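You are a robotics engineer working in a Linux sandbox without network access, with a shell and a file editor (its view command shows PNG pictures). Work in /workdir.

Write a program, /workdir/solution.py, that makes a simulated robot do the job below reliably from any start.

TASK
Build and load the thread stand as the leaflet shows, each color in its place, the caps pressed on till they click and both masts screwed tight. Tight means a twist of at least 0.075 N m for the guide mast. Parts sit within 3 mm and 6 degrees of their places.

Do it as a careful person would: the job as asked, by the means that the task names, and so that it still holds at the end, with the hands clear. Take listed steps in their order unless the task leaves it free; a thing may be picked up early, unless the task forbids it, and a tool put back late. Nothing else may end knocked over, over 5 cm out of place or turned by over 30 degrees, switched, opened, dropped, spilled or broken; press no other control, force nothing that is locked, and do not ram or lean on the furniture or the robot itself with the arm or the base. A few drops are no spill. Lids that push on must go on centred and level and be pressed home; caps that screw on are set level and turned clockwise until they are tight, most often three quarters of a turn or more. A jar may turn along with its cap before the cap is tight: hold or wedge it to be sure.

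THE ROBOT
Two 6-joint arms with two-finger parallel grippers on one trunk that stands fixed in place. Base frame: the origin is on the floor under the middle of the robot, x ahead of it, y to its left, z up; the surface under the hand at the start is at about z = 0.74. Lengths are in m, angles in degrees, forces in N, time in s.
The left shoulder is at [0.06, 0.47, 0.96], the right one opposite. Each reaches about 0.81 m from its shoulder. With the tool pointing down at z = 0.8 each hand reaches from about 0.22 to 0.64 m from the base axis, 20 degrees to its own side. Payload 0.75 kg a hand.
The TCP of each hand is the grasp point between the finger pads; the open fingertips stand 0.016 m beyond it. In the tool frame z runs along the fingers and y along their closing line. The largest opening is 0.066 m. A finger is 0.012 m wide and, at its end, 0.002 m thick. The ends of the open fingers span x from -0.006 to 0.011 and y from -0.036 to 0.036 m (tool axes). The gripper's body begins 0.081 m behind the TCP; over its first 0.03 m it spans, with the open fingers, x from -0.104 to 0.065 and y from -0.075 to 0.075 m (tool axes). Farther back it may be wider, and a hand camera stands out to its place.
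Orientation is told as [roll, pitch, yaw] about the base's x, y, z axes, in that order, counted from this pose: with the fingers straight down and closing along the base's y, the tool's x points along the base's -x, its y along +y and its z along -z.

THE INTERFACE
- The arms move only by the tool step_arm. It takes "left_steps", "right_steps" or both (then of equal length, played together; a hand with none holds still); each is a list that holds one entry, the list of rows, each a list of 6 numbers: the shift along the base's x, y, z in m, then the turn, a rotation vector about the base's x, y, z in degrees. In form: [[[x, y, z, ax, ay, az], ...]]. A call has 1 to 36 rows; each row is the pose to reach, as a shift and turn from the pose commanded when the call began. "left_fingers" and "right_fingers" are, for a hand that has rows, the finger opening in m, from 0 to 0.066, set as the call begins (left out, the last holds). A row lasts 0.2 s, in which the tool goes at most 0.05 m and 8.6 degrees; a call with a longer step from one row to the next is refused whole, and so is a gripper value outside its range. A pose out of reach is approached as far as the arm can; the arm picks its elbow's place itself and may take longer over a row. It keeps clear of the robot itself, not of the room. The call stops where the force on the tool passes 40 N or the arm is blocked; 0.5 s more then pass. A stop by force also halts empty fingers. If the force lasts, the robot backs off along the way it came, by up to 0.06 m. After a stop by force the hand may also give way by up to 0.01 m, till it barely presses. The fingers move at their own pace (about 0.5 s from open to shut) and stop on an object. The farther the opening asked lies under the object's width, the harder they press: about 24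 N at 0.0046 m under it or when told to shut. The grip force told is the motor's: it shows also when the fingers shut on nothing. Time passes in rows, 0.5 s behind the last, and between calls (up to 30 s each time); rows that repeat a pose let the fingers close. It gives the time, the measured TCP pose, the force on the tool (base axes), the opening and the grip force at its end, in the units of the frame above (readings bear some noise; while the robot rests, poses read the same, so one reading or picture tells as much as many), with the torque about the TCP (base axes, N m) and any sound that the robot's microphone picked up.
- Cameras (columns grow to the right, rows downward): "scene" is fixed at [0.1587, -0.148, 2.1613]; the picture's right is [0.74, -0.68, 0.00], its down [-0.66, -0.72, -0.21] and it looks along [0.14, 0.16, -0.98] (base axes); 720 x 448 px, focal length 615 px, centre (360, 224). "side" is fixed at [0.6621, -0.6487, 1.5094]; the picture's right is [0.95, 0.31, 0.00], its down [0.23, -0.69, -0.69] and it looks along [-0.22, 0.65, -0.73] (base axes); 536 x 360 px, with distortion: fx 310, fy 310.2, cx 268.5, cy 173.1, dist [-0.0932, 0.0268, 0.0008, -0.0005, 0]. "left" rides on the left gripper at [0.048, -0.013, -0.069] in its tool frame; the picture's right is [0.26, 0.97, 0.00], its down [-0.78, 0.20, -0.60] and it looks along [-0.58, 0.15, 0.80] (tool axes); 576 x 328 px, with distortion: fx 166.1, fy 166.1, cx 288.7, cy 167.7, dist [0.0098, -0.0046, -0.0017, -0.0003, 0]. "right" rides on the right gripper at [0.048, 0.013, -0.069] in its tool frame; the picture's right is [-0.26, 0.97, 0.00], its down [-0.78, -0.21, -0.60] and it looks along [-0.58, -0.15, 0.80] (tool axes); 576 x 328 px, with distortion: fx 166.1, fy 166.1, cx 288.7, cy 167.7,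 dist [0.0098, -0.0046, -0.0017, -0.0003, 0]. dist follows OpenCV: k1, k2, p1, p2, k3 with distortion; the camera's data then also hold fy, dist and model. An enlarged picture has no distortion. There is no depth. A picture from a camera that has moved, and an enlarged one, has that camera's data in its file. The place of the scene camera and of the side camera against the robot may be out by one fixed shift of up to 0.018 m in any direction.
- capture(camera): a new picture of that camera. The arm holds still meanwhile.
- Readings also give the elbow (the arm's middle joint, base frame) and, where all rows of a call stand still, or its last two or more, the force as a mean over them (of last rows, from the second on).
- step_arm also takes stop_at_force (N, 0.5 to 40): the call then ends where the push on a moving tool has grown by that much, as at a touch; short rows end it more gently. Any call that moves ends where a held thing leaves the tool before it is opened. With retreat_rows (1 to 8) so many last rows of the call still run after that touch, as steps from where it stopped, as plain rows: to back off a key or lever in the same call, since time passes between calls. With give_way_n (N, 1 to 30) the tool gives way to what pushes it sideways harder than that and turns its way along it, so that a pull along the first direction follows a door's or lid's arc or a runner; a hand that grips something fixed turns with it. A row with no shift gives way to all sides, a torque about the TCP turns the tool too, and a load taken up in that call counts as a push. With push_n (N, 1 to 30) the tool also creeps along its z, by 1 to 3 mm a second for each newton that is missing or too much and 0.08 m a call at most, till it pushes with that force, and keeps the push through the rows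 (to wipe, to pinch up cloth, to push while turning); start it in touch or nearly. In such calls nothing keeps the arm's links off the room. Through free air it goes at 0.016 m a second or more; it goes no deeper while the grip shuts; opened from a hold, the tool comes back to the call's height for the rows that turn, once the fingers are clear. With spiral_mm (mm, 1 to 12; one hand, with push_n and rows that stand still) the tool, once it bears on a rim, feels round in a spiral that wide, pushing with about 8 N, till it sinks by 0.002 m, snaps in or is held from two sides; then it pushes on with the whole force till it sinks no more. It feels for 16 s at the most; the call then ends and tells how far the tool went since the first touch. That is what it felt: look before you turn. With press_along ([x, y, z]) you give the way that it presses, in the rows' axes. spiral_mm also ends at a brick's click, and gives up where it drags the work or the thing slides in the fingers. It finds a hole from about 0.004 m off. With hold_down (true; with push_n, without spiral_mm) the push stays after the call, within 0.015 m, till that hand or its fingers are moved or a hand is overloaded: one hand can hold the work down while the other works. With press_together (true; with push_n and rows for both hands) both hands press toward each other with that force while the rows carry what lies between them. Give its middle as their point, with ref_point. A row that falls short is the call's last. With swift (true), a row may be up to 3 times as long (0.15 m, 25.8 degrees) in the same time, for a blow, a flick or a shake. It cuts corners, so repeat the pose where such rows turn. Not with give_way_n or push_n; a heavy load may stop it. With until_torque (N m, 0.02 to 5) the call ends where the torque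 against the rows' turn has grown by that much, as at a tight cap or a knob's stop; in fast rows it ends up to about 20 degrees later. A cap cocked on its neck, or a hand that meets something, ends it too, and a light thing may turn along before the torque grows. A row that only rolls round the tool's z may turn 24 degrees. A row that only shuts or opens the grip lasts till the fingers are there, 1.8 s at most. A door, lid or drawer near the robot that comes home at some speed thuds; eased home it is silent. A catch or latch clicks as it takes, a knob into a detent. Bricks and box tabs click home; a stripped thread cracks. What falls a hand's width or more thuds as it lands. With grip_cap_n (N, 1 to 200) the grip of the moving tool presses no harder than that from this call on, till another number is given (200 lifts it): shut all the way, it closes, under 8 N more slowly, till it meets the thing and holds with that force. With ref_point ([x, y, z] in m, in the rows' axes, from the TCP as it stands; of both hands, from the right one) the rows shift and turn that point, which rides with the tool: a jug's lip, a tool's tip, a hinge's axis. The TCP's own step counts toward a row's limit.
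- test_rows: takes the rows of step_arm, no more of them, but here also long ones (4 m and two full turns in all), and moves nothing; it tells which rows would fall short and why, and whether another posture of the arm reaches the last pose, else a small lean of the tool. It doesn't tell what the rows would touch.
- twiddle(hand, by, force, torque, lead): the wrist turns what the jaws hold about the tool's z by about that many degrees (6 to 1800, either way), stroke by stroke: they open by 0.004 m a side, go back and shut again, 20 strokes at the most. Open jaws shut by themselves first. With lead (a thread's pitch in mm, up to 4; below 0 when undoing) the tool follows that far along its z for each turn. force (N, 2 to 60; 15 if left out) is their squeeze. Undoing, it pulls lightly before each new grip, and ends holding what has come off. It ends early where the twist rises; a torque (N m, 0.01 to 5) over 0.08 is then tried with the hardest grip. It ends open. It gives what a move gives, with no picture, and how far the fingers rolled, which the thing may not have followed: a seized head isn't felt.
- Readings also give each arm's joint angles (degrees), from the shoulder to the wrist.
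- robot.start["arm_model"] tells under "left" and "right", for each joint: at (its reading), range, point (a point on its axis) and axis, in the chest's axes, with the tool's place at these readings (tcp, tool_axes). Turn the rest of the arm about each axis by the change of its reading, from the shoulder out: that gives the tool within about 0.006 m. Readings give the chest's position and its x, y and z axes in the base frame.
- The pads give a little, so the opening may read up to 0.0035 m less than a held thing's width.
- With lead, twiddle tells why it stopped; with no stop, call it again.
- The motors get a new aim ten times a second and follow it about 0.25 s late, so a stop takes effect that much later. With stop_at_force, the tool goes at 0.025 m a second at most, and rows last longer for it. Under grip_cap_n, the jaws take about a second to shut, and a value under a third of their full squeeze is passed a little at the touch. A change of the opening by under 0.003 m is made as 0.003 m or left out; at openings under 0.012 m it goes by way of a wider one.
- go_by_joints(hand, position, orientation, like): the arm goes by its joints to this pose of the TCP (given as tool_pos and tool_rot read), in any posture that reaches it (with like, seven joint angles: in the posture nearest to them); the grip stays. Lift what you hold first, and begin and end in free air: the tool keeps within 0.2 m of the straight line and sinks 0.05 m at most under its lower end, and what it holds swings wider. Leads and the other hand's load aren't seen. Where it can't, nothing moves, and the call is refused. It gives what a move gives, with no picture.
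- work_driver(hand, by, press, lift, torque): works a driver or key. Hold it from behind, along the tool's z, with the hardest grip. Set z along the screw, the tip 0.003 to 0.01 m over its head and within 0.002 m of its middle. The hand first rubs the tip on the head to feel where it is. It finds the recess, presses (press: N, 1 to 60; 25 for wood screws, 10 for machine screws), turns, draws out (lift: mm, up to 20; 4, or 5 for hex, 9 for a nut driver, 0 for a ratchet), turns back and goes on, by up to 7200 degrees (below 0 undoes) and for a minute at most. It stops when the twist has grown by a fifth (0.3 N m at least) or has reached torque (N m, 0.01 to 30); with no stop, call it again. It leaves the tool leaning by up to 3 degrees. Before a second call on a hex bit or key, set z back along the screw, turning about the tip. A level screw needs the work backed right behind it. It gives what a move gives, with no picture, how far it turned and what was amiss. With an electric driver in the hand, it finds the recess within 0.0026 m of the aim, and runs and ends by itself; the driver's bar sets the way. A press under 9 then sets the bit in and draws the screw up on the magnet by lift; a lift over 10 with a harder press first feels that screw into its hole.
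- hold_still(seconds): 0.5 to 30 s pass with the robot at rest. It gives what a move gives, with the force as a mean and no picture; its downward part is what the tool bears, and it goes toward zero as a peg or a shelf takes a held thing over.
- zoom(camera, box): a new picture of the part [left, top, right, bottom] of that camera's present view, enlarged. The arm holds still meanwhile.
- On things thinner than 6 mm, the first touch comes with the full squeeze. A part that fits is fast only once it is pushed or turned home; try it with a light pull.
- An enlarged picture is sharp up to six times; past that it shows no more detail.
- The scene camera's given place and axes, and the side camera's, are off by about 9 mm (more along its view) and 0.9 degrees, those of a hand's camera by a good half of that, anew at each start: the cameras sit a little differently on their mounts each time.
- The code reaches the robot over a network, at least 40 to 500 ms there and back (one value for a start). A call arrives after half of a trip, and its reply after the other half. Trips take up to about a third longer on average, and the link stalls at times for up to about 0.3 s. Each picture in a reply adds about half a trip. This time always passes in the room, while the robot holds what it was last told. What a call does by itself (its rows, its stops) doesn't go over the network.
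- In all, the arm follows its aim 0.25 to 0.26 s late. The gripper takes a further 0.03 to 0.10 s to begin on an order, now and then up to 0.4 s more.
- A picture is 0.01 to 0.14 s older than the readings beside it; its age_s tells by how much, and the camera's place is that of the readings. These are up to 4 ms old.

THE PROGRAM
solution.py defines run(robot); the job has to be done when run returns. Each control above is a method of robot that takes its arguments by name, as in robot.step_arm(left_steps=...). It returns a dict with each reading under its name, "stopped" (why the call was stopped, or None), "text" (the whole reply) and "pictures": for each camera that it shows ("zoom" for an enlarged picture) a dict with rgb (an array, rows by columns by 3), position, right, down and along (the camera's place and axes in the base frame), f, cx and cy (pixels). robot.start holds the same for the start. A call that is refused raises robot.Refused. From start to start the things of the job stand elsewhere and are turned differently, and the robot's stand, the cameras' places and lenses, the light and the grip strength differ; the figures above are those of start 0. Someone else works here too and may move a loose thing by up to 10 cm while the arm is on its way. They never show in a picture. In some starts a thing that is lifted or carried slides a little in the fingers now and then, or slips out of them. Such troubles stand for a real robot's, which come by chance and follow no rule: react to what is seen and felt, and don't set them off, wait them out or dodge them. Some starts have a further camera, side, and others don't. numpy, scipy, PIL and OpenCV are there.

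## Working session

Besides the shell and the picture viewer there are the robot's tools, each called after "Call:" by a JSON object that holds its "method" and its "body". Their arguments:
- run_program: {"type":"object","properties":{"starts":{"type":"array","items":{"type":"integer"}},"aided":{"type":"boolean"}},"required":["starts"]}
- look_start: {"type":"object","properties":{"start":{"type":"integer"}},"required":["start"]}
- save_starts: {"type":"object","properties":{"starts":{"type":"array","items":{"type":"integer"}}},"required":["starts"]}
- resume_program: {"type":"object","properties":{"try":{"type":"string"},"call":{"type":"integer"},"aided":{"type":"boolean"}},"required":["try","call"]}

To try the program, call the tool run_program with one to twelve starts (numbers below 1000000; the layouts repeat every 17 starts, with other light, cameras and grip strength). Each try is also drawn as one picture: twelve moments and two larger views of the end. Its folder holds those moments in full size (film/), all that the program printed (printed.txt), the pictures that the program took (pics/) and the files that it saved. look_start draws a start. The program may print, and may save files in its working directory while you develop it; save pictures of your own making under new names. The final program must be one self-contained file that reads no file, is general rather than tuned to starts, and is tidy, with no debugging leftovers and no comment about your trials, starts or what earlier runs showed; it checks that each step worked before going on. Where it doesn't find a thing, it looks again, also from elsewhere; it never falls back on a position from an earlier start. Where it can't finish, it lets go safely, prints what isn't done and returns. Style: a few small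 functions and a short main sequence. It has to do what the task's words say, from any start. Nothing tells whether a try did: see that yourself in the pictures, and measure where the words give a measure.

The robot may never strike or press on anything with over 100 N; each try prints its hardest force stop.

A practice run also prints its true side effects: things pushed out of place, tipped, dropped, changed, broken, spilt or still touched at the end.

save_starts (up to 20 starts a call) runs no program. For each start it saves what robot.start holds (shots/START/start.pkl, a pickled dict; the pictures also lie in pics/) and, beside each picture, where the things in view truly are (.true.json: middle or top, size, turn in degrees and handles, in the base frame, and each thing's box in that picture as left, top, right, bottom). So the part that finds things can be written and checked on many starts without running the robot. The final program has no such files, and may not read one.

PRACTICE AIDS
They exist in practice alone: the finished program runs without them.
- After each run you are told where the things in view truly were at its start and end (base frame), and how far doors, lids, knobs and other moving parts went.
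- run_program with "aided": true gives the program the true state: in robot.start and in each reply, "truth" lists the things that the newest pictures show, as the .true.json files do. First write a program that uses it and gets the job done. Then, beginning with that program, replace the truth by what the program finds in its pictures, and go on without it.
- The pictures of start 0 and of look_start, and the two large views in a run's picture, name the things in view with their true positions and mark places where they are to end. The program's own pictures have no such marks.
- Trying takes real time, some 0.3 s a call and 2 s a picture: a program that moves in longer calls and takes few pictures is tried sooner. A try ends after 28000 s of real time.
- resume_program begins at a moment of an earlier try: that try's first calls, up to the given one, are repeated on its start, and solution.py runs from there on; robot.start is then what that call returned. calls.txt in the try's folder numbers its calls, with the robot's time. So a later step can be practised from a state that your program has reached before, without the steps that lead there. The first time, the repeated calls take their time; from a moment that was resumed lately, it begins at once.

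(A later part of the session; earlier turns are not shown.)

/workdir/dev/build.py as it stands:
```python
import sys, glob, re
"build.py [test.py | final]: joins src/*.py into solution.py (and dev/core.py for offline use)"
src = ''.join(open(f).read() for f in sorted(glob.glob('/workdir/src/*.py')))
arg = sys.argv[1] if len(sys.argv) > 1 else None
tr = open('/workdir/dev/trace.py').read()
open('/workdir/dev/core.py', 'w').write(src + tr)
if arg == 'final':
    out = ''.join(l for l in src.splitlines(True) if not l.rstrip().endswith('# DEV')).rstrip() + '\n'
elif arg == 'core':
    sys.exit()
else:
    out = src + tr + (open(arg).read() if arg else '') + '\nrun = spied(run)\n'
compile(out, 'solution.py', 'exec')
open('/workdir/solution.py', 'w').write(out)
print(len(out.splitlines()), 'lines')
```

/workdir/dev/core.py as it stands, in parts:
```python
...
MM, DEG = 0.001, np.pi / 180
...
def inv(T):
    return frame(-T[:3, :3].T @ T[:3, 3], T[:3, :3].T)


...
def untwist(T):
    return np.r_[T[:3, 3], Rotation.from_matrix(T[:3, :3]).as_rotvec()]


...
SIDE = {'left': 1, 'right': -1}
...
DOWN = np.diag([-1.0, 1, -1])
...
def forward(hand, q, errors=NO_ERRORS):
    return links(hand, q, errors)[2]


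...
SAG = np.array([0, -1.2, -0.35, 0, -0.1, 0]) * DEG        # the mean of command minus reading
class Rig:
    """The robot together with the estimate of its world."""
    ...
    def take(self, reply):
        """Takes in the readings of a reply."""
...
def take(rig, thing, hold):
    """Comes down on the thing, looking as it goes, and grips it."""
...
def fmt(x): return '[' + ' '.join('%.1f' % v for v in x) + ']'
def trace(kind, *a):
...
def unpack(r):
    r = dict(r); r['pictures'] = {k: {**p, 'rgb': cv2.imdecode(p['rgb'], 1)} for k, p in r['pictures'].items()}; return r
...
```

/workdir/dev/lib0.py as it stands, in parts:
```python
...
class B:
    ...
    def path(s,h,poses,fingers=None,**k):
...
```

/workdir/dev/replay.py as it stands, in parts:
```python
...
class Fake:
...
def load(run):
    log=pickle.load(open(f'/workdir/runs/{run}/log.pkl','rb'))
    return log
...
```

```bash
cd /workdir && cat > /tmp/a.py <<'EOF'
import sys; sys.path.insert(0,'/workdir/dev')
from replay import *
import glob
for run in sorted(glob.glob('/workdir/runs/033_*')):
    run=run.split('/')[-1]
    log=load(run); rig=Rig(Fake(unpack(log[0][2]))); w=rig.world
    lines=open(f'/workdir/runs/{run}/trace.txt').read().splitlines()
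    ref={int(l.split()[0][1:]) for l in lines if ' refused ' in l and l[0]=='#'}
    pr={int(l.split()[0][1:]) for l in lines if ' press ' in l and l[0]=='#'}
    for i,(name,args,r) in enumerate(log[1:],1):
        if name=='zoom': continue
        prev={h:w.q[h].copy() for h in SIDE}; pw=dict(w.width); rig.take(r)
        h=args.get('hand') or ('left' if 'left_steps' in args else 'right')
        if sys.argv[1]=='swing':
            if name=='go_by_joints': print('ok ',run[-2:],i,h[0],np.round(prev[h]/DEG),np.round(forward(h,prev[h])[:3,3],2),'w%.0f'%(pw[h]/MM),'->',np.round(w.q[h]/DEG))
            if i in ref: print('REF',run[-2:],i,h[0],np.round(w.q[h]/DEG),np.round(forward(h,w.q[h])[:3,3],2),'w%.0f'%(w.width[h]/MM))
        elif i in pr or i-1 in pr:
            d=untwist(inv(forward(h,prev[h]))@forward(h,w.q[h])); R=forward(h,prev[h])[:3,:3]
            print(run[-2:],i,h[0],'move',fmt(R@d[:3]/MM),'rot(tool)',fmt(d[3:]/DEG),'tilt %.0f'%(np.arccos(-R[2,2])/DEG),'F',r[h+'_ft_force'],'w %.1f'%(w.width[h]/MM),r[h+'_gripper_force'],r.get('heard',''))
EOF
python /tmp/a.py swing | sort | cut -c1-130; python /tmp/a.py press
```

```text
REF 45 172 l [-17.  10. 132.  61. -11. -26.] [0.46 0.31 0.87] w20
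REF 45 205 l [-32.  27. 107. -81. -13.  51.] [0.55 0.21 0.86] w35
REF 45 259 l [ -8.   9. 135.  81. -11. -65.] [0.46 0.38 0.85] w34
REF 45 297 r [ 52.  21. 106.  81. -12. -51.] [ 0.44 -0.05  0.93] w6
REF 45 48 r [ 48.  23. 103.  71. -11. -47.] [ 0.48 -0.06  0.93] w7
REF 47 168 l [-13.  11. 134.  69. -12. -47.] [0.46 0.34 0.85] w21
REF 47 271 r [ 44.  17. 118.  63. -10. -44.] [ 0.45 -0.14  0.89] w6
REF 47 71 r [ 36.  16. 113.  69. -10. -50.] [ 0.51 -0.19  0.92] w6
REF 50 258 l [-43.  43.  73. -83. -11.  71.] [0.59 0.02 0.92] w34
REF 50 345 l [-34.  35.  94. -75. -11.  55.] [0.59 0.16 0.87] w32
REF 50 381 r [ 27.  15. 122. -78. -12.  56.] [ 0.47 -0.22  0.88] w15
REF 50 560 l [-37.  32.  95. -28.  11. -32.] [0.51 0.1  0.86] w13
REF 51 173 l [-30.  13. 121. -79. -11.  56.] [0.5  0.26 0.89] w35
REF 51 283 l [  6.  -3. 142.  74. -11. -48.] [0.44 0.47 0.89] w32
REF 55 158 l [ -1.   7. 135.  72. -11. -41.] [0.47 0.43 0.87] w35
REF 56 110 r [ 58.   2. 114.  62.  14. -52.] [ 0.29 -0.02  1.02] w20
REF 56 137 r [ 59.   2. 115.  62.  12. -51.] [ 0.29 -0.02  1.02] w20
REF 56 148 r [ 59.   2. 114.  61.  14. -50.] [ 0.29 -0.02  1.02] w20
REF 56 99 r [ 57.  43.  73.  35.  11. -39.] [0.41 0.11 0.89] w20
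REF 60 124 l [-32.  40.  85. -66. -11.  45.] [0.63 0.15 0.88] w20
REF 60 161 l [-47.   9. 128. -75. -12.  39.] [0.39 0.17 0.89] w20
REF 60 349 l [-55.  12. 127. -83. -11.  55.] [0.35 0.12 0.87] w33
ok  45 126 l [-64.  -4. 135. -38.  12.  18.] [0.21 0.11 0.92] w66 -> [-55.   3. 138. -52. -12.  25.]
ok  45 130 l [-54.   5. 138. -67. -13.  40.] [0.33 0.17 0.87] w38 -> [-62.  -4. 137. -52.  11.  31.]
ok  45 163 l [-40.  -8. 142.  47.  12. -18.] [0.35 0.27 0.9 ] w38 -> [-23.  -2. 147.  63. -12. -24.]
ok  45 174 l [-17.  10. 132.  60. -11. -25.] [0.46 0.31 0.87] w20 -> [-35.  -0. 132.  47.  12. -20.]
ok  45 196 l [-33.  24.  93. -65.  12.  58.] [0.55 0.11 0.97] w38 -> [-30.  17. 108. -97. -11.  76.]
ok  45 208 l [-32.  27. 106. -81. -13.  51.] [0.55 0.21 0.86] w35 -> [-46.  13. 112. -60.  11.  37.]
ok  45 250 l [-23.  25.  98.  26.  12. -13.] [0.6  0.26 0.91] w54 -> [ -9.  11. 128.  60. -10. -39.]
ok  45 261 l [ -8.   9. 135.  81. -11. -64.] [0.46 0.38 0.85] w34 -> [-26.  -0. 134.  63.  10. -50.]
ok  45 288 r [ 66. -10. 127.  75.  12. -48.] [ 0.21 -0.05  1.03] w54 -> [ 59.  -4. 128. 101. -12. -66.]
ok  45 299 r [ 52.  21. 106.  80. -11. -51.] [ 0.44 -0.05  0.93] w6 -> [ 61.   8. 111.  61.  11. -39.]
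ok  45 39 r [ 61.  -7. 125.  71.  11. -51.] [ 0.24 -0.05  1.02] w66 -> [ 54.  -0. 125.  93. -10. -68.]
ok  45 50 r [ 48.   3. 102.  70. -11. -47.] [ 0.46 -0.08  1.14] w7 -> [ 56.  -3. 103.  58.  12. -40.]
ok  47 137 l [-52.  -3. 117.  61.  13. -31.] [0.39 0.11 1.04] w66 -> [-39.   6. 114.  83. -11. -43.]
ok  47 147 l [-30.  40.  82.  74. -12. -46.] [0.62 0.1  0.9 ] w21 -> [-38.  43.  69.  47.  11. -39.]
ok  47 159 l [-31.  30.  93.  36.  11. -33.] [0.59 0.18 0.9 ] w38 -> [-16.  14. 127.  54. -12. -34.]
ok  47 170 l [-13.  11. 133.  69. -11. -47.] [0.46 0.34 0.85] w21 -> [-31.   0. 133.  51.  12. -35.]
ok  47 221 l [-45. -12. 139.  47.  14. -32.] [0.35 0.23 0.94] w38 -> [-30.  -4. 142.  63. -10. -42.]
ok  47 231 l [-26.  15. 123.  66. -12. -48.] [0.48 0.23 0.88] w35 -> [-35.  27.  95.  48.  10. -43.]
ok  47 262 r [ 57. -10. 135.  54.  12. -35.] [ 0.25 -0.12  0.96] w54 -> [ 48.  -3. 138.  74. -10. -49.]
ok  47 273 r [ 44.  17. 118.  63. -10. -44.] [ 0.45 -0.14  0.89] w6 -> [ 54.   7. 120.  48.  10. -32.]
ok  47 41 r [ 53.  -7. 132.  45.  12. -32.] [ 0.29 -0.12  0.96] w66 -> [ 41.   1. 133.  69. -12. -54.]
ok  47 51 r [ 38.  17. 117.  56. -10. -44.] [ 0.49 -0.18  0.9 ] w6 -> [ 42.  36.  81.  29.  10. -27.]
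ok  47 62 r [ 41.  35.  78.  40.  10. -35.] [ 0.55 -0.01  0.95] w24 -> [ 36.  18. 108.  80. -10. -63.]
ok  47 73 r [ 36.  16. 113.  70. -10. -51.] [ 0.51 -0.18  0.92] w6 -> [ 48.   6. 117.  53.  10. -37.]
ok  50 123 l [-58.   3. 132.   2.  12.  -0.] [0.27 0.13 0.88] w66 -> [-48.  12. 133.   2. -12.   1.]
ok  50 142 l [-66.  43.  82. -78. -11.  70.] [ 0.36 -0.12  0.86] w38 -> [-71.  27.  92. -58.  10.  51.]
ok  50 164 l [-39.  -8. 140.  38.  12. -10.] [0.36 0.26 0.91] w38 -> [-23.  -1. 143.  52. -12. -15.]
ok  50 174 l [-24.  30. 102.  19. -11.   6.] [0.6  0.22 0.89] w20 -> [-39.  44.  70. -15.  10.  28.]
ok  50 206 l [-54.   1. 124.  -2.  13.   3.] [0.32 0.11 0.93] w38 -> [-43.  13. 124.  -2. -11.   3.]
ok  50 225 l [-60.  36.  93.  29. -10. -20.] [ 0.36 -0.09  0.88] w54 -> [-66.  22. 100.  20.  10. -13.]
ok  50 249 l [-59.  13.  98. -67.  13.  56.] [ 0.32 -0.05  1.05] w54 -> [-49.  26.  91. -98. -10.  84.]
ok  50 260 l [-43.  43.  73. -83. -11.  71.] [0.59 0.02 0.92] w34 -> [-54.  28.  85. -63.  10.  54.]
ok  50 336 l [-46.   6. 113. -68.  11.  54.] [0.39 0.07 1.  ] w53 -> [-34.  15. 111. -95. -10.  76.]
ok  50 347 l [-34.  35.  94. -75. -11.  55.] [0.59 0.16 0.87] w32 -> [-46.  21. 101. -56.  10.  41.]
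ok  50 372 r [ 44.  -1. 131. -59.  13.  37.] [ 0.39 -0.2   0.93] w50 -> [ 29.   9. 131. -81. -12.  51.]
ok  50 383 r [ 27.  15. 122. -78. -12.  56.] [ 0.47 -0.22  0.88] w15 -> [ 42.   3. 123. -59.  11.  42.]
ok  50 428 r [ 13.  15. 116. -34.  13.  20.] [ 0.54 -0.39  0.88] w32 -> [  0.   9. 133. -56. -11.  31.]
ok  50 438 r [  4.  11. 129. -75. -10.  54.] [ 0.5  -0.4   0.87] w19 -> [ 22.  17. 113. -56.  10.  57.]
ok  50 518 r [ 16.  29.  72. -45.  11. -14.] [ 0.72 -0.3   1.07] w23 -> [ 16.  22.  86. -71. -11.  13.]
ok  50 533 r [ 16.  29. 104. -89. -10.  66.] [ 0.59 -0.28  0.86] w36 -> [ 16.  36.  90. -67.  11.  67.]
ok  50 573 l [-51.   3. 101. -34.  11.  32.] [0.39 0.03 1.11] w13 -> [-42.  10.  99. -43. -10.  40.]
ok  50 584 l [-39.  25.  98. -40. -11.  39.] [0.55 0.1  0.96] w32 -> [-39.  27.  86. -21.  11.  22.]
ok  50 789 r [  8.   9. 126. -27.  12.  21.] [ 0.49 -0.42  0.88] w13 -> [  5.   9. 132. -42. -13.  22.]
ok  50 800 r [ 15.  -6. 132. -49. -10.  41.] [ 0.48 -0.33  0.99] w32 -> [ 22.  -6. 128. -38.  10.  41.]
ok  50 919 r [ 29.  13.  94. -55.  11.  48.] [ 0.59 -0.21  1.07] w32 -> [ 30.  11. 101. -78. -10.  60.]
ok  50 929 r [ 28.  12.  89. -67. -11.  34.] [ 0.58 -0.15  1.15] w22 -> [ 27.  18.  80. -38.  11.   5.]
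ok  51 142 l [-38.  17. 113. -40.  10.  12.] [0.45 0.14 0.89] w38 -> [-36.   8. 136. -57. -12.  17.]
ok  51 152 l [-34.   6. 141. -74. -13.  41.] [0.39 0.3  0.85] w20 -> [-32.  13. 119. -58.  11.  50.]
ok  51 164 l [-27.  18. 113. -56.  10.  55.] [0.5  0.21 0.89] w38 -> [-26.  11. 128. -70. -10.  51.]
ok  51 176 l [-30.  14. 121. -78. -11.  54.] [0.5  0.26 0.89] w35 -> [-43.   4. 122. -62.  10.  44.]
ok  51 274 l [-18. -14. 145.  46.  13. -21.] [0.39 0.4  0.92] w54 -> [  6.  -8. 150.  60. -11. -26.]
ok  51 286 l [  6.  -3. 142.  72. -11. -46.] [0.44 0.47 0.89] w32 -> [-15. -10. 140.  59.  10. -39.]
ok  51 39 r [ 62.   3. 113.  51.  14. -39.] [ 0.27 -0.01  1.01] w66 -> [ 53.  14. 110.  70. -10. -53.]
ok  51 49 r [ 48.  40.  82.  52. -11. -42.] [0.53 0.01 0.91] w7 -> [ 53.  53.  56.  21.  10. -23.]
ok  55 109 l [-53.  -2. 136.  47.  12. -24.] [0.32 0.18 0.9 ] w66 -> [-42.   5. 139.  62. -10. -31.]
ok  55 119 l [-38.   7. 132.  78. -13. -52.] [0.37 0.17 0.88] w21 -> [-45.  18. 109.  58.  10. -51.]
ok  55 149 l [-14.  11. 116.  43.  12. -22.] [0.54 0.38 0.92] w38 -> [  1.   2. 138.  65. -10. -31.]
ok  55 161 l [ -1.   7. 135.  72. -11. -41.] [0.47 0.43 0.87] w35 -> [-20.  -2. 135.  56.  10. -32.]
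ok  55 222 r [ 60.  -4. 127.  50.  14. -33.] [ 0.25 -0.08  0.97] w54 -> [ 50.   4. 127.  70. -10. -47.]
ok  55 232 r [ 42.  24. 109.  74. -11. -58.] [ 0.49 -0.13  0.88] w7 -> [ 42.  35.  86.  63.  10. -61.]
ok  55 268 l [-40.   2. 125.  -5.  13.   3.] [0.39 0.18 0.92] w54 -> [-24.  13. 125.  -4. -11.   3.]
ok  55 287 l [-65.  29. 105.  -7. -12.   5.] [ 0.31 -0.06  0.88] w50 -> [-71.  15. 110.  -6.  12.   5.]
ok  55 412 r [ 51.  38.  71.  -2.  12. -19.] [0.49 0.06 0.96] w13 -> [ 58.  37.  82.   2. -12. -13.]
ok  55 423 r [ 71.  20. 102.   4. -10.  -3.] [0.25 0.1  0.99] w32 -> [ 75.   9. 108.   3.  10.  -3.]
ok  55 550 r [ 37.   5. 138. -24.  11. -29.] [ 0.36 -0.27  0.84] w13 -> [ 39.   7. 139. -21. -12. -11.]
ok  55 561 r [ 43.  -3. 134. -27. -12.  20.] [ 0.37 -0.16  0.96] w32 -> [ 44.  -2. 124. -16.  11.   9.]
ok  56 122 r [ 59.   2. 116.  63.  13. -52.] [ 0.29 -0.02  1.02] w20 -> [ 49.  13. 111.  88. -11. -74.]
ok  56 126 r [ 49.  14. 111.  88. -12. -73.] [ 0.44 -0.09  0.95] w20 -> [ 58.   3. 114.  68.  12. -57.]
ok  56 160 r [ 59.   2. 115.  64.  12. -53.] [ 0.29 -0.02  1.01] w20 -> [ 49.  13. 111.  90. -12. -76.]
ok  56 164 r [ 48.  14. 110.  92. -12. -78.] [ 0.45 -0.09  0.96] w20 -> [ 58.   3. 115.  70.  11. -59.]
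ok  56 176 r [ 60.   1. 115.  64.  12. -52.] [ 0.28 -0.02  1.02] w20 -> [ 51.  12. 110.  88. -12. -71.]
ok  56 180 r [ 51.  12. 111.  88. -12. -72.] [ 0.43 -0.08  0.97] w20 -> [ 60.   2. 115.  69.  11. -56.]
ok  56 192 r [ 59.   2. 115.  62.  11. -51.] [ 0.29 -0.02  1.02] w20 -> [ 49.  13. 111.  91. -13. -76.]
ok  56 196 r [ 49.  15. 110.  89. -13. -73.] [ 0.45 -0.09  0.95] w20 -> [ 59.   3. 115.  69.  11. -58.]
ok  56 208 r [ 57.   3. 115.  66.  11. -56.] [ 0.3  -0.03  1.01] w20 -> [ 48.  13. 111.  90. -10. -77.]
ok  60 115 l [-46.  14. 104. -61.  11.  43.] [0.42 0.04 0.98] w66 -> [-34.  25.  99. -84. -10.  63.]
ok  60 126 l [-32.  40.  85. -66. -11.  44.] [0.63 0.15 0.88] w20 -> [-46.  23.  96. -50.  12.  33.]
ok  60 152 l [-53.  36.  83.   3.  10. -25.] [ 0.45 -0.04  0.89] w38 -> [-49.  18. 120. -44. -11.   8.]
ok  60 163 l [-47.   9. 128. -75. -12.  39.] [0.4  0.17 0.89] w20 -> [-57.  -1. 128. -58.  11.  30.]
ok  60 236 l [-59. -15. 141. -51.  13.  21.] [0.22 0.14 0.95] w54 -> [-49. -10. 146. -73. -11.  33.]
ok  60 246 l [-42.  12. 119. -63. -11.  29.] [0.46 0.16 0.93] w34 -> [-43.  26.  90. -47.  10.  27.]
ok  60 314 l [-44.  -5. 136.  -2.  13.  -3.] [0.33 0.21 0.9 ] w54 -> [-29.   4. 139.  -5. -12.  -0.]
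ok  60 324 l [-23.  -1. 138. -12.  -9.   5.] [0.44 0.31 0.91] w32 -> [-46.  29.  89.  11.  11. -20.]
ok  60 340 l [-60.  44.  72.   3.  11. -17.] [ 0.4  -0.12  0.88] w50 -> [-59.  23. 112. -48. -10.  18.]
ok  60 352 l [-55.  12. 127. -85. -11.  57.] [0.35 0.12 0.87] w33 -> [-64.   2. 127. -64.  11.  43.]
ok  60 417 r [ 33.  18. 110. -28.  12.  10.] [ 0.51 -0.21  0.9 ] w32 -> [ 24.   9. 133. -45. -10.  18.]
ok  60 427 r [ 24.   5. 140. -59. -11.  41.] [ 0.4  -0.28  0.86] w20 -> [ 36.  14. 119. -48.  12.  52.]
45 392 r move [-1.9 -3.9 -3.2] rot(tool) [-0.1 1.3 0.5] tilt 37 F [3.8, 5.1, 15.0] w 15.2 27.2 
45 393 r move [-3.1 -3.0 -0.4] rot(tool) [-0.2 1.2 -0.3] tilt 36 F [8.6, 11.9, 18.7] w 15.0 27.4 
45 394 r move [-3.5 -4.4 0.0] rot(tool) [0.0 1.8 0.4] tilt 35 F [4.6, 6.3, 22.9] w 15.0 27.2 
45 395 r move [-5.9 -6.8 -1.0] rot(tool) [-0.1 2.3 0.2] tilt 33 F [9.9, 13.1, 28.1] w 15.0 27.0 
45 396 r move [-7.8 -10.8 -3.2] rot(tool) [-0.1 3.5 0.5] tilt 31 F [8.2, 9.7, 34.0] w 15.0 26.9 
45 397 r move [-31.8 -34.0 -62.6] rot(tool) [0.4 12.1 0.1] tilt 27 F [2.1, 4.7, 8.2] w 15.0 27.4 
45 398 r move [-15.5 -17.7 -13.0] rot(tool) [-0.4 5.9 0.7] tilt 15 F [-2.7, -3.8, 1.1] w 13.7 26.9 
47 369 r move [-1.2 -3.2 -2.0] rot(tool) [-0.1 0.9 0.4] tilt 33 F [8.4, 10.8, 13.2] w 14.9 32.6 snap
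47 370 r move [-0.3 0.2 0.1] rot(tool) [-0.1 0.1 -0.1] tilt 32 F [4.0, 5.6, 2.5] w 14.9 33.1 
47 393 r move [-2.8 -4.1 -1.9] rot(tool) [-0.0 1.0 -0.1] tilt 24 F [6.9, 5.7, 14.8] w 15.0 33.7 
47 394 r move [-3.4 -3.8 0.5] rot(tool) [0.0 1.1 0.0] tilt 23 F [5.8, 7.2, 17.8] w 14.9 32.9 
47 395 r move [-3.5 -3.4 -0.4] rot(tool) [-0.1 1.4 -0.6] tilt 21 F [10.1, 9.2, 23.6] w 14.9 33.5 
47 396 r move [-5.4 -6.5 -1.4] rot(tool) [-0.1 2.2 -0.3] tilt 20 F [11.0, 10.9, 27.9] w 14.9 33.3 
47 397 r move [-5.9 -7.3 0.8] rot(tool) [-0.0 2.1 -0.8] tilt 18 F [12.1, 11.4, 34.2] w 14.9 32.9 
47 398 r move [-16.9 -18.9 -20.4] rot(tool) [-0.2 6.7 -1.0] tilt 16 F [-0.3, 0.0, -3.6] w 14.7 32.7 
50 402 r move [-0.7 -2.6 -2.3] rot(tool) [0.1 0.9 1.7] tilt 37 F [6.1, 6.0, 12.5] w 14.7 32.8 snap
50 403 r move [0.1 -0.3 0.4] rot(tool) [0.0 -0.0 0.0] tilt 36 F [-0.3, -1.8, 4.8] w 14.7 33.4 
50 421 r move [-2.7 -0.4 -1.7] rot(tool) [-0.0 0.8 0.0] tilt 17 F [4.2, 3.1, 13.1] w 15.3 33.2 
50 422 r move [-1.5 -1.3 -0.5] rot(tool) [-0.2 0.5 -0.2] tilt 16 F [8.5, 5.4, 16.2] w 15.0 33.2 snap
50 423 r move [-0.2 -0.1 0.5] rot(tool) [-0.0 0.0 -0.0] tilt 16 F [4.5, 2.4, 7.2] w 15.0 33.0 
51 340 r move [-1.5 -3.5 -1.6] rot(tool) [0.1 1.4 0.3] tilt 44 F [3.1, 8.0, 14.2] w 15.8 26.9 
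51 341 r move [-2.0 -4.1 -0.2] rot(tool) [-0.2 1.8 0.2] tilt 43 F [-0.7, -1.2, 20.8] w 15.8 27.3 
51 342 r move [-2.5 -4.8 0.3] rot(tool) [0.0 2.1 0.3] tilt 41 F [8.4, 16.1, 24.3] w 15.8 27.1 
51 343 r move [-4.2 -7.5 -1.0] rot(tool) [0.0 2.9 -0.2] tilt 39 F [9.1, 17.3, 30.4] w 15.8 26.9 
51 344 r move [-7.5 -12.8 -5.6] rot(tool) [-0.1 4.6 -0.2] tilt 36 F [2.1, 6.1, 36.9] w 15.8 26.7 
51 345 r move [-6.7 -13.3 -30.8] rot(tool) [-0.0 4.7 0.0] tilt 32 F [-1.1, 0.1, -3.9] w 0.0 20.9 
55 342 l move [-2.8 1.2 -2.7] rot(tool) [0.3 0.7 -0.1] tilt 16 F [10.3, -7.9, 15.3] w 15.7 32.8 
55 343 l move [-2.0 1.2 -0.7] rot(tool) [0.1 0.4 -0.1] tilt 15 F [9.4, -7.9, 17.8] w 15.7 32.7 snap
55 344 l move [0.0 -0.0 0.4] rot(tool) [-0.0 -0.1 -0.1] tilt 14 F [-1.6, 2.1, 3.7] w 15.7 33.1 
55 363 r move [-0.4 -1.9 -1.6] rot(tool) [0.3 0.2 -0.2] tilt 15 F [9.6, 9.5, 16.7] w 15.4 32.9 
55 364 r move [-1.6 -1.6 0.0] rot(tool) [0.2 0.3 -0.2] tilt 14 F [12.6, 10.8, 19.4] w 15.4 32.9 snap
55 365 r move [-0.3 0.4 0.2] rot(tool) [0.1 -0.1 -0.1] tilt 14 F [-2.5, -1.6, 3.9] w 15.4 33.4 
60 390 r move [-3.7 -1.8 -2.7] rot(tool) [-0.1 1.0 0.0] tilt 16 F [5.5, 4.7, 13.7] w 15.6 28.8 
60 391 r move [-3.0 -1.2 -0.5] rot(tool) [-0.2 0.9 -0.2] tilt 15 F [7.8, 5.5, 18.5] w 15.6 28.9 snap
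60 392 r move [-0.1 0.1 0.2] rot(tool) [0.0 -0.0 0.1] tilt 14 F [3.9, 2.7, 6.3] w 15.6 28.8 
60 410 r move [-2.6 -1.4 -1.3] rot(tool) [-0.0 0.7 -0.1] tilt 26 F [7.0, 5.6, 15.0] w 15.8 28.3 
60 411 r move [-1.7 -2.5 -0.4] rot(tool) [-0.1 0.7 0.0] tilt 25 F [6.9, 6.8, 19.5] w 15.8 29.0 snap
60 412 r move [-0.2 -0.0 0.4] rot(tool) [0.2 0.1 0.0] tilt 24 F [-2.9, -4.7, 4.0] w 15.8 29.4 
```

```bash
cd /workdir && cat > /tmp/a.py <<'EOF'
import sys; sys.path.insert(0,'/workdir/dev')
from replay import *
import glob
for run in sorted(glob.glob('/workdir/runs/033_*')):
    run=run.split('/')[-1]
    log=load(run); rig=Rig(Fake(unpack(log[0][2]))); w=rig.world
    lines=open(f'/workdir/runs/{run}/trace.txt').read().splitlines()
    ref={}
    for l in lines:
        if ' refused ' in l and l[0]=='#': ref.setdefault(int(l.split()[0][1:]),[]).append(np.array(l.split('[')[1][:-1].split(),float)*DEG)
    for i,(name,args,r) in enumerate(log[1:],1):
        if name=='zoom': continue
        prev={h:w.q[h].copy() for h in SIDE}; pw=dict(w.width); rig.take(r)
        h=args.get('hand') or ('left' if 'left_steps' in args else 'right')
        def d(a,b):
            A,B=forward(h,a),forward(h,b); t=lambda T:np.arccos(-T[2,2])/DEG
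            return '%s->%s tilt %.0f %.0f dq %s'%(np.round(A[:3,3],2),np.round(B[:3,3],2),t(A),t(B),np.round((b-a)/DEG))
        if name=='go_by_joints' and run[-2:] in('45','56','47'): print('ok ',run[-2:],i,h[0],'w%.0f'%(pw[h]/MM),d(prev[h],w.q[h]),'after refusals %d'%len(ref.get(i-1,[])))
        if i in ref: print('REF',run[-2:],i,h[0],'w%.0f'%(w.width[h]/MM),d(w.q[h],ref[i][0]+SAG),len(ref[i]))
EOF
python /tmp/a.py | sort | cut -c1-150
```

```text
REF 45 172 l w20 [0.46 0.31 0.87]->[0.55 0.25 0.9 ] tilt 45 44 dq [ -8.   9. -25. -39.  22.  28.] 18
REF 45 205 l w35 [0.55 0.21 0.86]->[0.56 0.04 0.93] tilt 49 59 dq [ -6.   9. -27.  28.  23. -17.] 16
REF 45 259 l w34 [0.46 0.38 0.85]->[0.56 0.3  0.91] tilt 40 46 dq [-13.   8. -25. -41.  21.  35.] 20
REF 45 297 r w6 [ 0.44 -0.05  0.93]->[0.42 0.05 0.94] tilt 56 55 dq [  1.  10. -20. -42.  23.  29.] 15
REF 45 48 r w7 [ 0.48 -0.06  0.93]->[0.48 0.05 0.94] tilt 58 57 dq [  2.  12. -25. -44.  22.  34.] 13
REF 47 168 l w21 [0.46 0.34 0.85]->[0.57 0.26 0.9 ] tilt 41 47 dq [-12.  11. -30. -32.  22.  20.] 15
REF 47 271 r w6 [ 0.45 -0.14  0.89]->[0.47 0.   0.91] tilt 50 51 dq [  4.  14. -30. -34.  21.  20.] 11
REF 47 71 r w6 [ 0.51 -0.19  0.92]->[ 0.53 -0.05  0.94] tilt 55 53 dq [  4.  13. -26. -44.  22.  33.] 15
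REF 50 258 l w34 [0.59 0.02 0.92]->[ 0.55 -0.06  0.96] tilt 66 66 dq [ -2.   3. -13.  49.  22. -42.] 16
REF 50 345 l w32 [0.59 0.16 0.87]->[0.53 0.   0.92] tilt 55 55 dq [ -9.   4. -17.  44.  22. -33.] 15
REF 50 381 r w15 [ 0.47 -0.22  0.88]->[ 0.53 -0.14  0.92] tilt 47 50 dq [ 12.   8. -21.  29.  23.  -8.] 11
REF 50 560 l w13 [0.51 0.1  0.86]->[0.54 0.09 0.89] tilt 44 59 dq [ -2.   1.   2.  -1. -21.  40.] 8
REF 51 173 l w35 [0.5  0.26 0.89]->[0.53 0.1  0.95] tilt 48 54 dq [ -6.  11. -27.  28.  23. -13.] 12
REF 51 283 l w32 [0.44 0.47 0.89]->[0.56 0.32 0.94] tilt 44 49 dq [-25.  15. -30. -31.  21.  17.] 15
REF 55 158 l w35 [0.47 0.43 0.87]->[0.59 0.31 0.93] tilt 42 49 dq [-18.  12. -30. -29.  21.  19.] 20
REF 56 110 r w20 [ 0.29 -0.02  1.02]->[ 0.45 -0.09  0.97] tilt 58 58 dq [-10.  11.  -4.  27. -26. -23.] 6
REF 56 137 r w20 [ 0.29 -0.02  1.02]->[ 0.45 -0.09  0.97] tilt 58 58 dq [-10.  11.  -4.  28. -24. -24.] 6
REF 56 148 r w20 [ 0.29 -0.02  1.02]->[ 0.45 -0.09  0.97] tilt 58 58 dq [-10.  11.  -4.  29. -25. -25.] 6
REF 56 99 r w20 [0.41 0.11 0.89]->[ 0.49 -0.03  0.94] tilt 55 61 dq [ -8. -16.  21.  41. -21. -28.] 10
REF 60 124 l w20 [0.63 0.15 0.88]->[ 0.55 -0.03  0.91] tilt 60 57 dq [-13.   3. -17.  54.  22. -49.] 15
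REF 60 161 l w20 [0.39 0.17 0.89]->[0.44 0.03 0.94] tilt 47 52 dq [  0.  13. -29.  32.  22. -18.] 16
REF 60 349 l w33 [0.35 0.12 0.87]->[0.38 0.01 0.92] tilt 43 50 dq [  3.   8. -23.  30.  22. -14.] 15
ok  45 126 l w66 [0.21 0.11 0.92]->[0.32 0.16 0.89] tilt 40 47 dq [  8.   7.   3. -14. -24.   7.] after refusals 0
ok  45 130 l w38 [0.33 0.17 0.87]->[0.21 0.11 0.91] tilt 43 41 dq [-8. -9. -1. 15. 23. -9.] after refusals 0
ok  45 163 l w38 [0.35 0.27 0.9 ]->[0.37 0.3  0.87] tilt 38 42 dq [ 17.   7.   4.  16. -25.  -6.] after refusals 0
ok  45 174 l w20 [0.46 0.31 0.87]->[0.42 0.26 0.91] tilt 45 41 dq [-17. -10.   0. -13.  23.   4.] after refusals 0
ok  45 196 l w38 [0.55 0.11 0.97]->[0.55 0.22 0.94] tilt 58 54 dq [  3.  -7.  15. -32. -22.  18.] after refusals 0
ok  45 208 l w35 [0.55 0.21 0.86]->[0.4  0.07 0.94] tilt 50 50 dq [-14. -14.   5.  20.  23. -14.] after refusals 0
ok  45 250 l w54 [0.6  0.26 0.91]->[0.51 0.37 0.88] tilt 46 47 dq [ 14. -14.  30.  34. -23. -26.] after refusals 0
ok  45 261 l w34 [0.46 0.38 0.85]->[0.44 0.32 0.9 ] tilt 40 42 dq [-18.  -9.  -0. -17.  21.  14.] after refusals 0
ok  45 288 r w54 [ 0.21 -0.05  1.03]->[ 0.33 -0.11  0.99] tilt 61 55 dq [ -7.   6.   1.  26. -23. -18.] after refusals 0
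ok  45 299 r w6 [ 0.44 -0.05  0.93]->[0.28 0.01 0.99] tilt 57 56 dq [  9. -13.   6. -19.  23.  12.] after refusals 0
ok  45 39 r w66 [ 0.24 -0.05  1.02]->[ 0.36 -0.11  0.98] tilt 59 56 dq [ -8.   6.  -0.  22. -21. -16.] after refusals 0
ok  45 50 r w7 [ 0.46 -0.08  1.14]->[ 0.33 -0.01  1.15] tilt 78 74 dq [  8.  -6.   1. -12.  23.   7.] after refusals 0
ok  47 137 l w66 [0.39 0.11 1.04]->[0.44 0.11 1.01] tilt 60 62 dq [ 13.   9.  -3.  22. -24. -11.] after refusals 0
ok  47 147 l w21 [0.62 0.1  0.9 ]->[0.63 0.06 0.93] tilt 62 61 dq [ -8.   3. -13. -27.  23.   8.] after refusals 0
ok  47 159 l w38 [0.59 0.18 0.9 ]->[0.49 0.31 0.86] tilt 49 46 dq [ 15. -16.  34.  17. -23.  -1.] after refusals 0
ok  47 170 l w21 [0.46 0.34 0.85]->[0.42 0.29 0.9 ] tilt 41 40 dq [-18. -11.  -0. -17.  23.  12.] after refusals 0
ok  47 221 l w38 [0.35 0.23 0.94]->[0.37 0.25 0.91] tilt 44 47 dq [ 15.   7.   4.  16. -25. -10.] after refusals 0
ok  47 231 l w35 [0.48 0.23 0.88]->[0.57 0.15 0.92] tilt 48 52 dq [ -9.  12. -28. -18.  22.   5.] after refusals 0
ok  47 262 r w54 [ 0.25 -0.12  0.96]->[ 0.36 -0.2   0.92] tilt 48 49 dq [ -9.   7.   3.  20. -22. -14.] after refusals 0
ok  47 273 r w6 [ 0.45 -0.14  0.89]->[ 0.32 -0.07  0.93] tilt 50 47 dq [ 10. -11.   2. -15.  20.  11.] after refusals 0
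ok  47 41 r w66 [ 0.29 -0.12  0.96]->[ 0.41 -0.22  0.92] tilt 47 51 dq [-12.   8.   1.  24. -24. -21.] after refusals 0
ok  47 51 r w6 [ 0.49 -0.18  0.9 ]->[ 0.53 -0.02  0.91] tilt 52 54 dq [  4.  19. -35. -27.  20.  17.] after refusals 0
ok  47 62 r w24 [ 0.55 -0.01  0.95]->[ 0.53 -0.17  0.94] tilt 59 57 dq [ -5. -17.  30.  40. -20. -28.] after refusals 0
ok  47 73 r w6 [ 0.51 -0.18  0.92]->[ 0.38 -0.08  0.97] tilt 55 52 dq [ 12. -10.   3. -17.  20.  14.] after refusals 0
ok  56 122 r w20 [ 0.29 -0.02  1.02]->[ 0.44 -0.09  0.96] tilt 58 57 dq [-10.  11.  -4.  25. -24. -22.] after refusals 0
ok  56 126 r w20 [ 0.44 -0.09  0.95]->[ 0.29 -0.02  1.01] tilt 56 59 dq [  9. -11.   4. -20.  23.  16.] after refusals 0
ok  56 160 r w20 [ 0.29 -0.02  1.01]->[ 0.44 -0.09  0.96] tilt 58 57 dq [-10.  11.  -4.  27. -24. -23.] after refusals 0
ok  56 164 r w20 [ 0.45 -0.09  0.96]->[ 0.3  -0.02  1.01] tilt 56 59 dq [ 10. -11.   4. -22.  23.  19.] after refusals 0
ok  56 176 r w20 [ 0.28 -0.02  1.02]->[ 0.43 -0.08  0.97] tilt 59 58 dq [ -9.  11.  -5.  24. -24. -19.] after refusals 0
ok  56 180 r w20 [ 0.43 -0.08  0.97]->[ 0.28 -0.01  1.02] tilt 58 60 dq [  9. -10.   4. -20.  23.  15.] after refusals 0
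ok  56 192 r w20 [ 0.29 -0.02  1.02]->[ 0.45 -0.09  0.96] tilt 58 57 dq [-10.  11.  -5.  29. -24. -25.] after refusals 0
ok  56 196 r w20 [ 0.45 -0.09  0.95]->[ 0.3  -0.02  1.01] tilt 56 58 dq [  9. -11.   5. -19.  24.  16.] after refusals 0
ok  56 208 r w20 [ 0.3  -0.03  1.01]->[ 0.44 -0.09  0.96] tilt 58 57 dq [ -9.   9.  -4.  23. -21. -20.] after refusals 0
```

```bash
cd /workdir && sed -n 1,40p runs/033_start45/calls.txt | cut -c1-150; python - <<'EOF'
import pickle
log=pickle.load(open('/workdir/runs/033_start45/log.pkl','rb'))
for i in (39,48,49,50): print(i,log[i][0],{k:(v if 'steps' not in k else len(v[0])) for k,v in log[i][1].items()}); print(log[i][2]['text'].replace('\n',' | ')[:900])
EOF
grep -n "#48 refused" runs/033_start45/trace.txt | head -3
```

```text
1 3.4 s step_arm
2 7.1 s step_arm
3 7.2 s zoom
4 7.3 s zoom
5 7.5 s zoom
6 7.7 s zoom
7 7.8 s zoom
8 8.0 s zoom
9 8.2 s zoom
10 8.3 s zoom
11 8.5 s zoom
12 25.4 s step_arm
13 25.5 s zoom
14 26.3 s zoom
15 32.4 s step_arm
16 32.5 s zoom
17 36.6 s step_arm
18 36.7 s zoom
19 41.0 s step_arm
20 44.7 s step_arm
21 44.8 s zoom
22 45.5 s zoom
23 51.3 s step_arm
24 51.4 s zoom
25 55.4 s step_arm
26 55.5 s zoom
27 58.7 s step_arm
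28 58.8 s zoom
29 64.1 s step_arm
30 64.2 s zoom
31 67.2 s step_arm
32 67.3 s zoom
33 70.1 s step_arm
34 70.2 s zoom
35 72.7 s step_arm
36 72.9 s zoom
37 79.1 s step_arm
38 82.8 s step_arm
39 84.1 s go_by_joints
40 86.5 s step_arm
39 go_by_joints {'hand': 'right', 'position': [0.3666107436147432, -0.11299178543340085, 0.9830598038272025], 'orientation': [26.067555767797575, -51.77257846923058, 9.260731104418683], 'like': [53.74771699193022, 0.7367122834914961, 0.0, 124.5043471348572, 93.92394968899978, -10.352142086123862, -67.8290902618099]}
clock: 84.1 | left_tool_pos: [0.0596, 0.297, 1.0176] | left_tool_rot: [0.2, -1.3, -90.5] | left_ft_force: [0.9, -5.6, 1.4] | left_torque: [-0.18, 0.06, 0.0] | left_width: 0.066 | left_gripper_force: 0.1 | left_joint angles: [90.4, -36.5, 0.0, 130.2, -0.2, 85.1, -0.2] | left_elbow: [0.0611, 0.6011, 1.2369] | right_tool_pos: [0.363, -0.1142, 0.9779] | right_tool_rot: [25.5, -51.2, 10.5] | right_ft_force: [-3.7, -5.1, 0.8] | right_torque: [0.07, 0.13, 0.29] | right_width: 0.066 | right_gripper_force: 0.0 | right_joint angles: [53.7, -0.4, 0.0, 124.8, 94.0, -9.6, -68.2] | right_elbow: [0.0941, -0.4239, 1.2599] | chest position: [-0.0001, -0.0, 0.96] | chest axes: [[1.0, 0.0, 0.0], [0.0, 1.0, 0.0], [0.0, 0.0, 1.0]]
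48 step_arm {'right_steps': 9}
clock: 97.0 | left_tool_pos: [0.0597, 0.298, 1.0174] | left_tool_rot: [0.3, -1.2, -90.6] | left_ft_force: [0.0, -2.8, 0.2] | left_torque: [-0.07, 0.04, -0.04] | left_width: 0.066 | left_gripper_force: 0.0 | left_joint angles: [90.4, -36.7, 0.0, 130.3, -0.3, 85.2, -0.2] | left_elbow: [0.061, 0.601, 1.2361] | right_tool_pos: [0.478, -0.0643, 0.9291] | right_tool_rot: [24.2, -54.6, 6.5] | right_ft_force: [-7.6, -5.6, 2.9] | right_torque: [-0.02, -0.14, -0.27] | right_width: 0.0066 | right_gripper_force: 26.9 | right_joint angles: [47.7, 23.3, 0.0, 102.9, 70.8, -11.0, -47.7] | right_elbow: [0.177, -0.342, 1.2119] | right joints allow a turn about the tool's z of: [220.0, -130.0] | chest position: [-0.0001, -0.0, 0.96] | chest axes: [[1.0, 0.0, 0.0], [0.0, 1.0, 0.0], [0.0, 0.0, 1.0]]
49 step_arm {'right_steps': 15}
clock: 102.1 | left_tool_pos: [0.0596, 0.298, 1.0176] | left_tool_rot: [0.3, -1.2, -90.6] | left_ft_force: [-0.8, -3.1, -0.6] | left_mean force: [0.01, -3.08, 0.04] | left_torque: [-0.04, 0.03, -0.01] | left_width: 0.066 | left_gripper_force: 0.0 | left_joint angles: [90.4, -36.7, 0.0, 130.3, -0.3, 85.2, -0.2] | left_elbow: [0.061, 0.602, 1.2361] | right_tool_pos: [0.4607, -0.0803, 1.1353] | right_tool_rot: [59.4, -66.6, -24.1] | right_ft_force: [3.7, 3.9, -2.7] | right_mean force: [2.94, 3.91, -2.43] | right_torque: [-0.02, -0.01, 0.07] | right_width: 0.0066 | right_gripper_force: 27.0 | right_joint angles: [47.9, 3.2, 0.0, 102.3, 70.7, -10.9, -47.9] | right_elbow: [0.1109, -0.413, 1.2562] | right joints allow a turn about the tool's z of: [220.0, -130.0] | chest position: [-0.0001, -0.0, 0.96] | chest axes: [[1.0, 0.0, 0.0], [0.0, 1.0, 0.0], [0.0, 0.0, 1.0]]
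50 go_by_joints {'hand': 'right', 'position': [0.3193685739112457, -0.018298341186922473, 1.1722036643518936], 'orientation': [53.26416568185396, -64.98785550777087, 10.969113212591203], 'like': [56.180526500825714, -3.9792583071709857, 0.0, 103.47775285953163, 56.51331348879638, 12.556460901283302, -38.12121168801353]}
clock: 103.4 | left_tool_pos: [0.0596, 0.2981, 1.0177] | left_tool_rot: [0.3, -1.2, -90.6] | left_ft_force: [0.0, -3.5, -0.3] | left_torque: [-0.05, 0.04, -0.01] | left_width: 0.066 | left_gripper_force: 0.0 | left_joint angles: [90.5, -36.7, 0.0, 130.3, -0.3, 85.2, -0.2] | left_elbow: [0.061, 0.602, 1.2361] | right_tool_pos: [0.3254, -0.0128, 1.1534] | right_tool_rot: [50.4, -63.8, 13.3] | right_ft_force: [5.6, 8.7, -1.2] | right_torque: [0.07, -0.08, -0.27] | right_width: 0.0066 | right_gripper_force: 27.4 | right_joint angles: [56.0, -3.0, 0.0, 103.1, 58.0, 12.1, -39.8] | right_elbow: [0.085, -0.434, 1.2629] | chest position: [-0.0001, -0.0, 0.96] | chest axes: [[1.0, 0.0, 0.0], [0.0, 1.0, 0.0], [0.0, 0.0, 1.0]]
53:#48 refused [49.4 36.6 78.3 26.4 10.9 -13.6]
54:#48 refused [49.5 37.5 76.6 23.5 12.4 -11.4]
55:#48 refused [49.6 38.4 75.0 20.5 13.9 -9.2]
```

```bash
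cd /workdir && cat > dev/t_swing.py <<'EOF'
def run(robot):
    hand='right'; side=-1
    def go(q,like=True):
        q=np.array(q)*DEG; T=forward(hand,q+SAG); k={}
        if like: k['like']=np.insert(q / DEG * [-side, 1, 1, -side, 1, -side], 2, 0).tolist()
        try:
            r=robot.go_by_joints(hand=hand, position=T[:3, 3].tolist(),orientation=Rotation.from_matrix(T[:3, :3] @ DOWN).as_euler('xyz', degrees=True).tolist(),**k)
            print('ok',np.round(q/DEG),r['right_joint angles'],r['clock']); return True
        except robot.Refused as e: print('no',np.round(q/DEG),e); return False
    a=[47.7,23.3,102.9,70.8,-11,-47.7]; b=[49.4,36.6,78.3,26.4,10.9,-13.6]
    if go(b): go(a)
    robot.hold_still(seconds=1)
    if go(b): go(a)
    for c in ([49.4,36.6,78.3,70,10.9,-47],[47.7,23.3,102.9,26,11,-13],[47.7,23.3,102.9,70.8,11,-47.7],[49.4,30,78.3,26.4,10.9,-13.6],[49.4,20,78.3,26.4,10.9,-13.6],[49.4,36.6,78.3,70,-11,-47],b):
        if go(c): go(a)
EOF
python dev/build.py dev/t_swing.py
```

```text
1676 lines
```

Call:
{"method": "resume_program", "body": {"try": "033_start45", "call": 48}}

```text
start 45: the program ran to its end; ended at 107 s after 13 calls; force stops 0; side effects: ts long is still touched; picture: runs/034_start45/film.png
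truly, at the start (base frame, m): thread stand base middle [0.478, -0.012, 0.759], turned -89.0 degrees; cone pin middle [0.434, -0.219, 0.791], turned -100.0 degrees; cone seat middle [0.313, 0.318, 0.756], turned -86.0 degrees; thread cone middle [0.409, 0.382, 0.775], turned -174.0 degrees; cone pin middle [0.425, -0.268, 0.791], turned -100.0 degrees; cone seat middle [0.356, 0.081, 0.756], turned -49.0 degrees; thread cone middle [0.437, 0.205, 0.775], turned -92.0 degrees; cone pin middle [0.416, -0.317, 0.791], turned -100.0 degrees; cone seat middle [0.356, 0.205, 0.756], turned 122.0 degrees; thread cone middle [0.501, 0.315, 0.775], turned 166.0 degrees; spool pin middle [0.38, -0.234, 0.784], turned -100.0 degrees; thread reel middle [0.626, 0.375, 0.765], turned -17.0 degrees; spool pin middle [0.371, -0.284, 0.784], turned -100.0 degrees; thread reel middle [0.588, 0.483, 0.765], turned 153.0 degrees; wound bobbin middle [0.3, -0.203, 0.746], turned -169.0 degrees; thread guide middle [0.614, 0.035, 0.756], turned -94.0 degrees
truly, at the end (base frame, m): thread stand base middle [0.478, -0.012, 0.759], turned -89.0 degrees; cone pin middle [0.483, -0.044, 0.887], turned -76.0 degrees; cone seat middle [0.313, 0.318, 0.756], turned -86.0 degrees; thread cone middle [0.409, 0.382, 0.775], turned -174.0 degrees; cone pin middle [0.425, -0.268, 0.791], turned -100.0 degrees; cone seat middle [0.356, 0.081, 0.756], turned -49.0 degrees; thread cone middle [0.437, 0.205, 0.775], turned -92.0 degrees; cone pin middle [0.416, -0.317, 0.791], turned -100.0 degrees; cone seat middle [0.356, 0.205, 0.756], turned 122.0 degrees; thread cone middle [0.501, 0.315, 0.775], turned 166.0 degrees; spool pin middle [0.38, -0.234, 0.784], turned -100.0 degrees; thread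 reel middle [0.626, 0.375, 0.765], turned -17.0 degrees; spool pin middle [0.371, -0.284, 0.784], turned -100.0 degrees; thread reel middle [0.588, 0.483, 0.765], turned 153.0 degrees; wound bobbin middle [0.3, -0.203, 0.746], turned -169.0 degrees; thread guide middle [0.614, 0.035, 0.756], turned -94.0 degrees
no [ 49.  37.  78.  26.  11. -14.] it found no way there; nothing moved
no [ 49.  37.  78.  26.  11. -14.] it found no way there; nothing moved
ok [ 49.  37.  78.  70.  11. -47.] [49.4, 35.8, 0.0, 78.9, 69.7, 10.3, -46.5] 100.0
ok [ 48.  23. 103.  71. -11. -48.] [47.8, 24.9, 0.0, 102.2, 70.5, -10.6, -47.2] 101.3
no [ 48.  23. 103.  26.  11. -13.] it found no way there; nothing moved
ok [ 48.  23. 103.  71.  11. -48.] [47.7, 24.7, 0.0, 102.7, 70.5, 10.3, -47.6] 102.6
ok [ 48.  23. 103.  71. -11. -48.] [47.7, 24.6, 0.0, 102.8, 68.3, -10.5, -45.4] 103.8
no [ 49.  30.  78.  26.  11. -14.] it found no way there; nothing moved
no [ 49.  20.  78.  26.  11. -14.] it found no way there; nothing moved
ok [ 49.  37.  78.  70. -11. -47.] [49.3, 35.7, 0.0, 78.9, 71.3, -11.0, -48.4] 105.3
ok [ 48.  23. 103.  71. -11. -48.] [47.7, 24.8, 0.0, 102.3, 70.2, -10.8, -47.1] 106.6
no [ 49.  37.  78.  26.  11. -14.] it found no way there; nothing moved
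real time 68 s, cpu 0 s, calls 7
```

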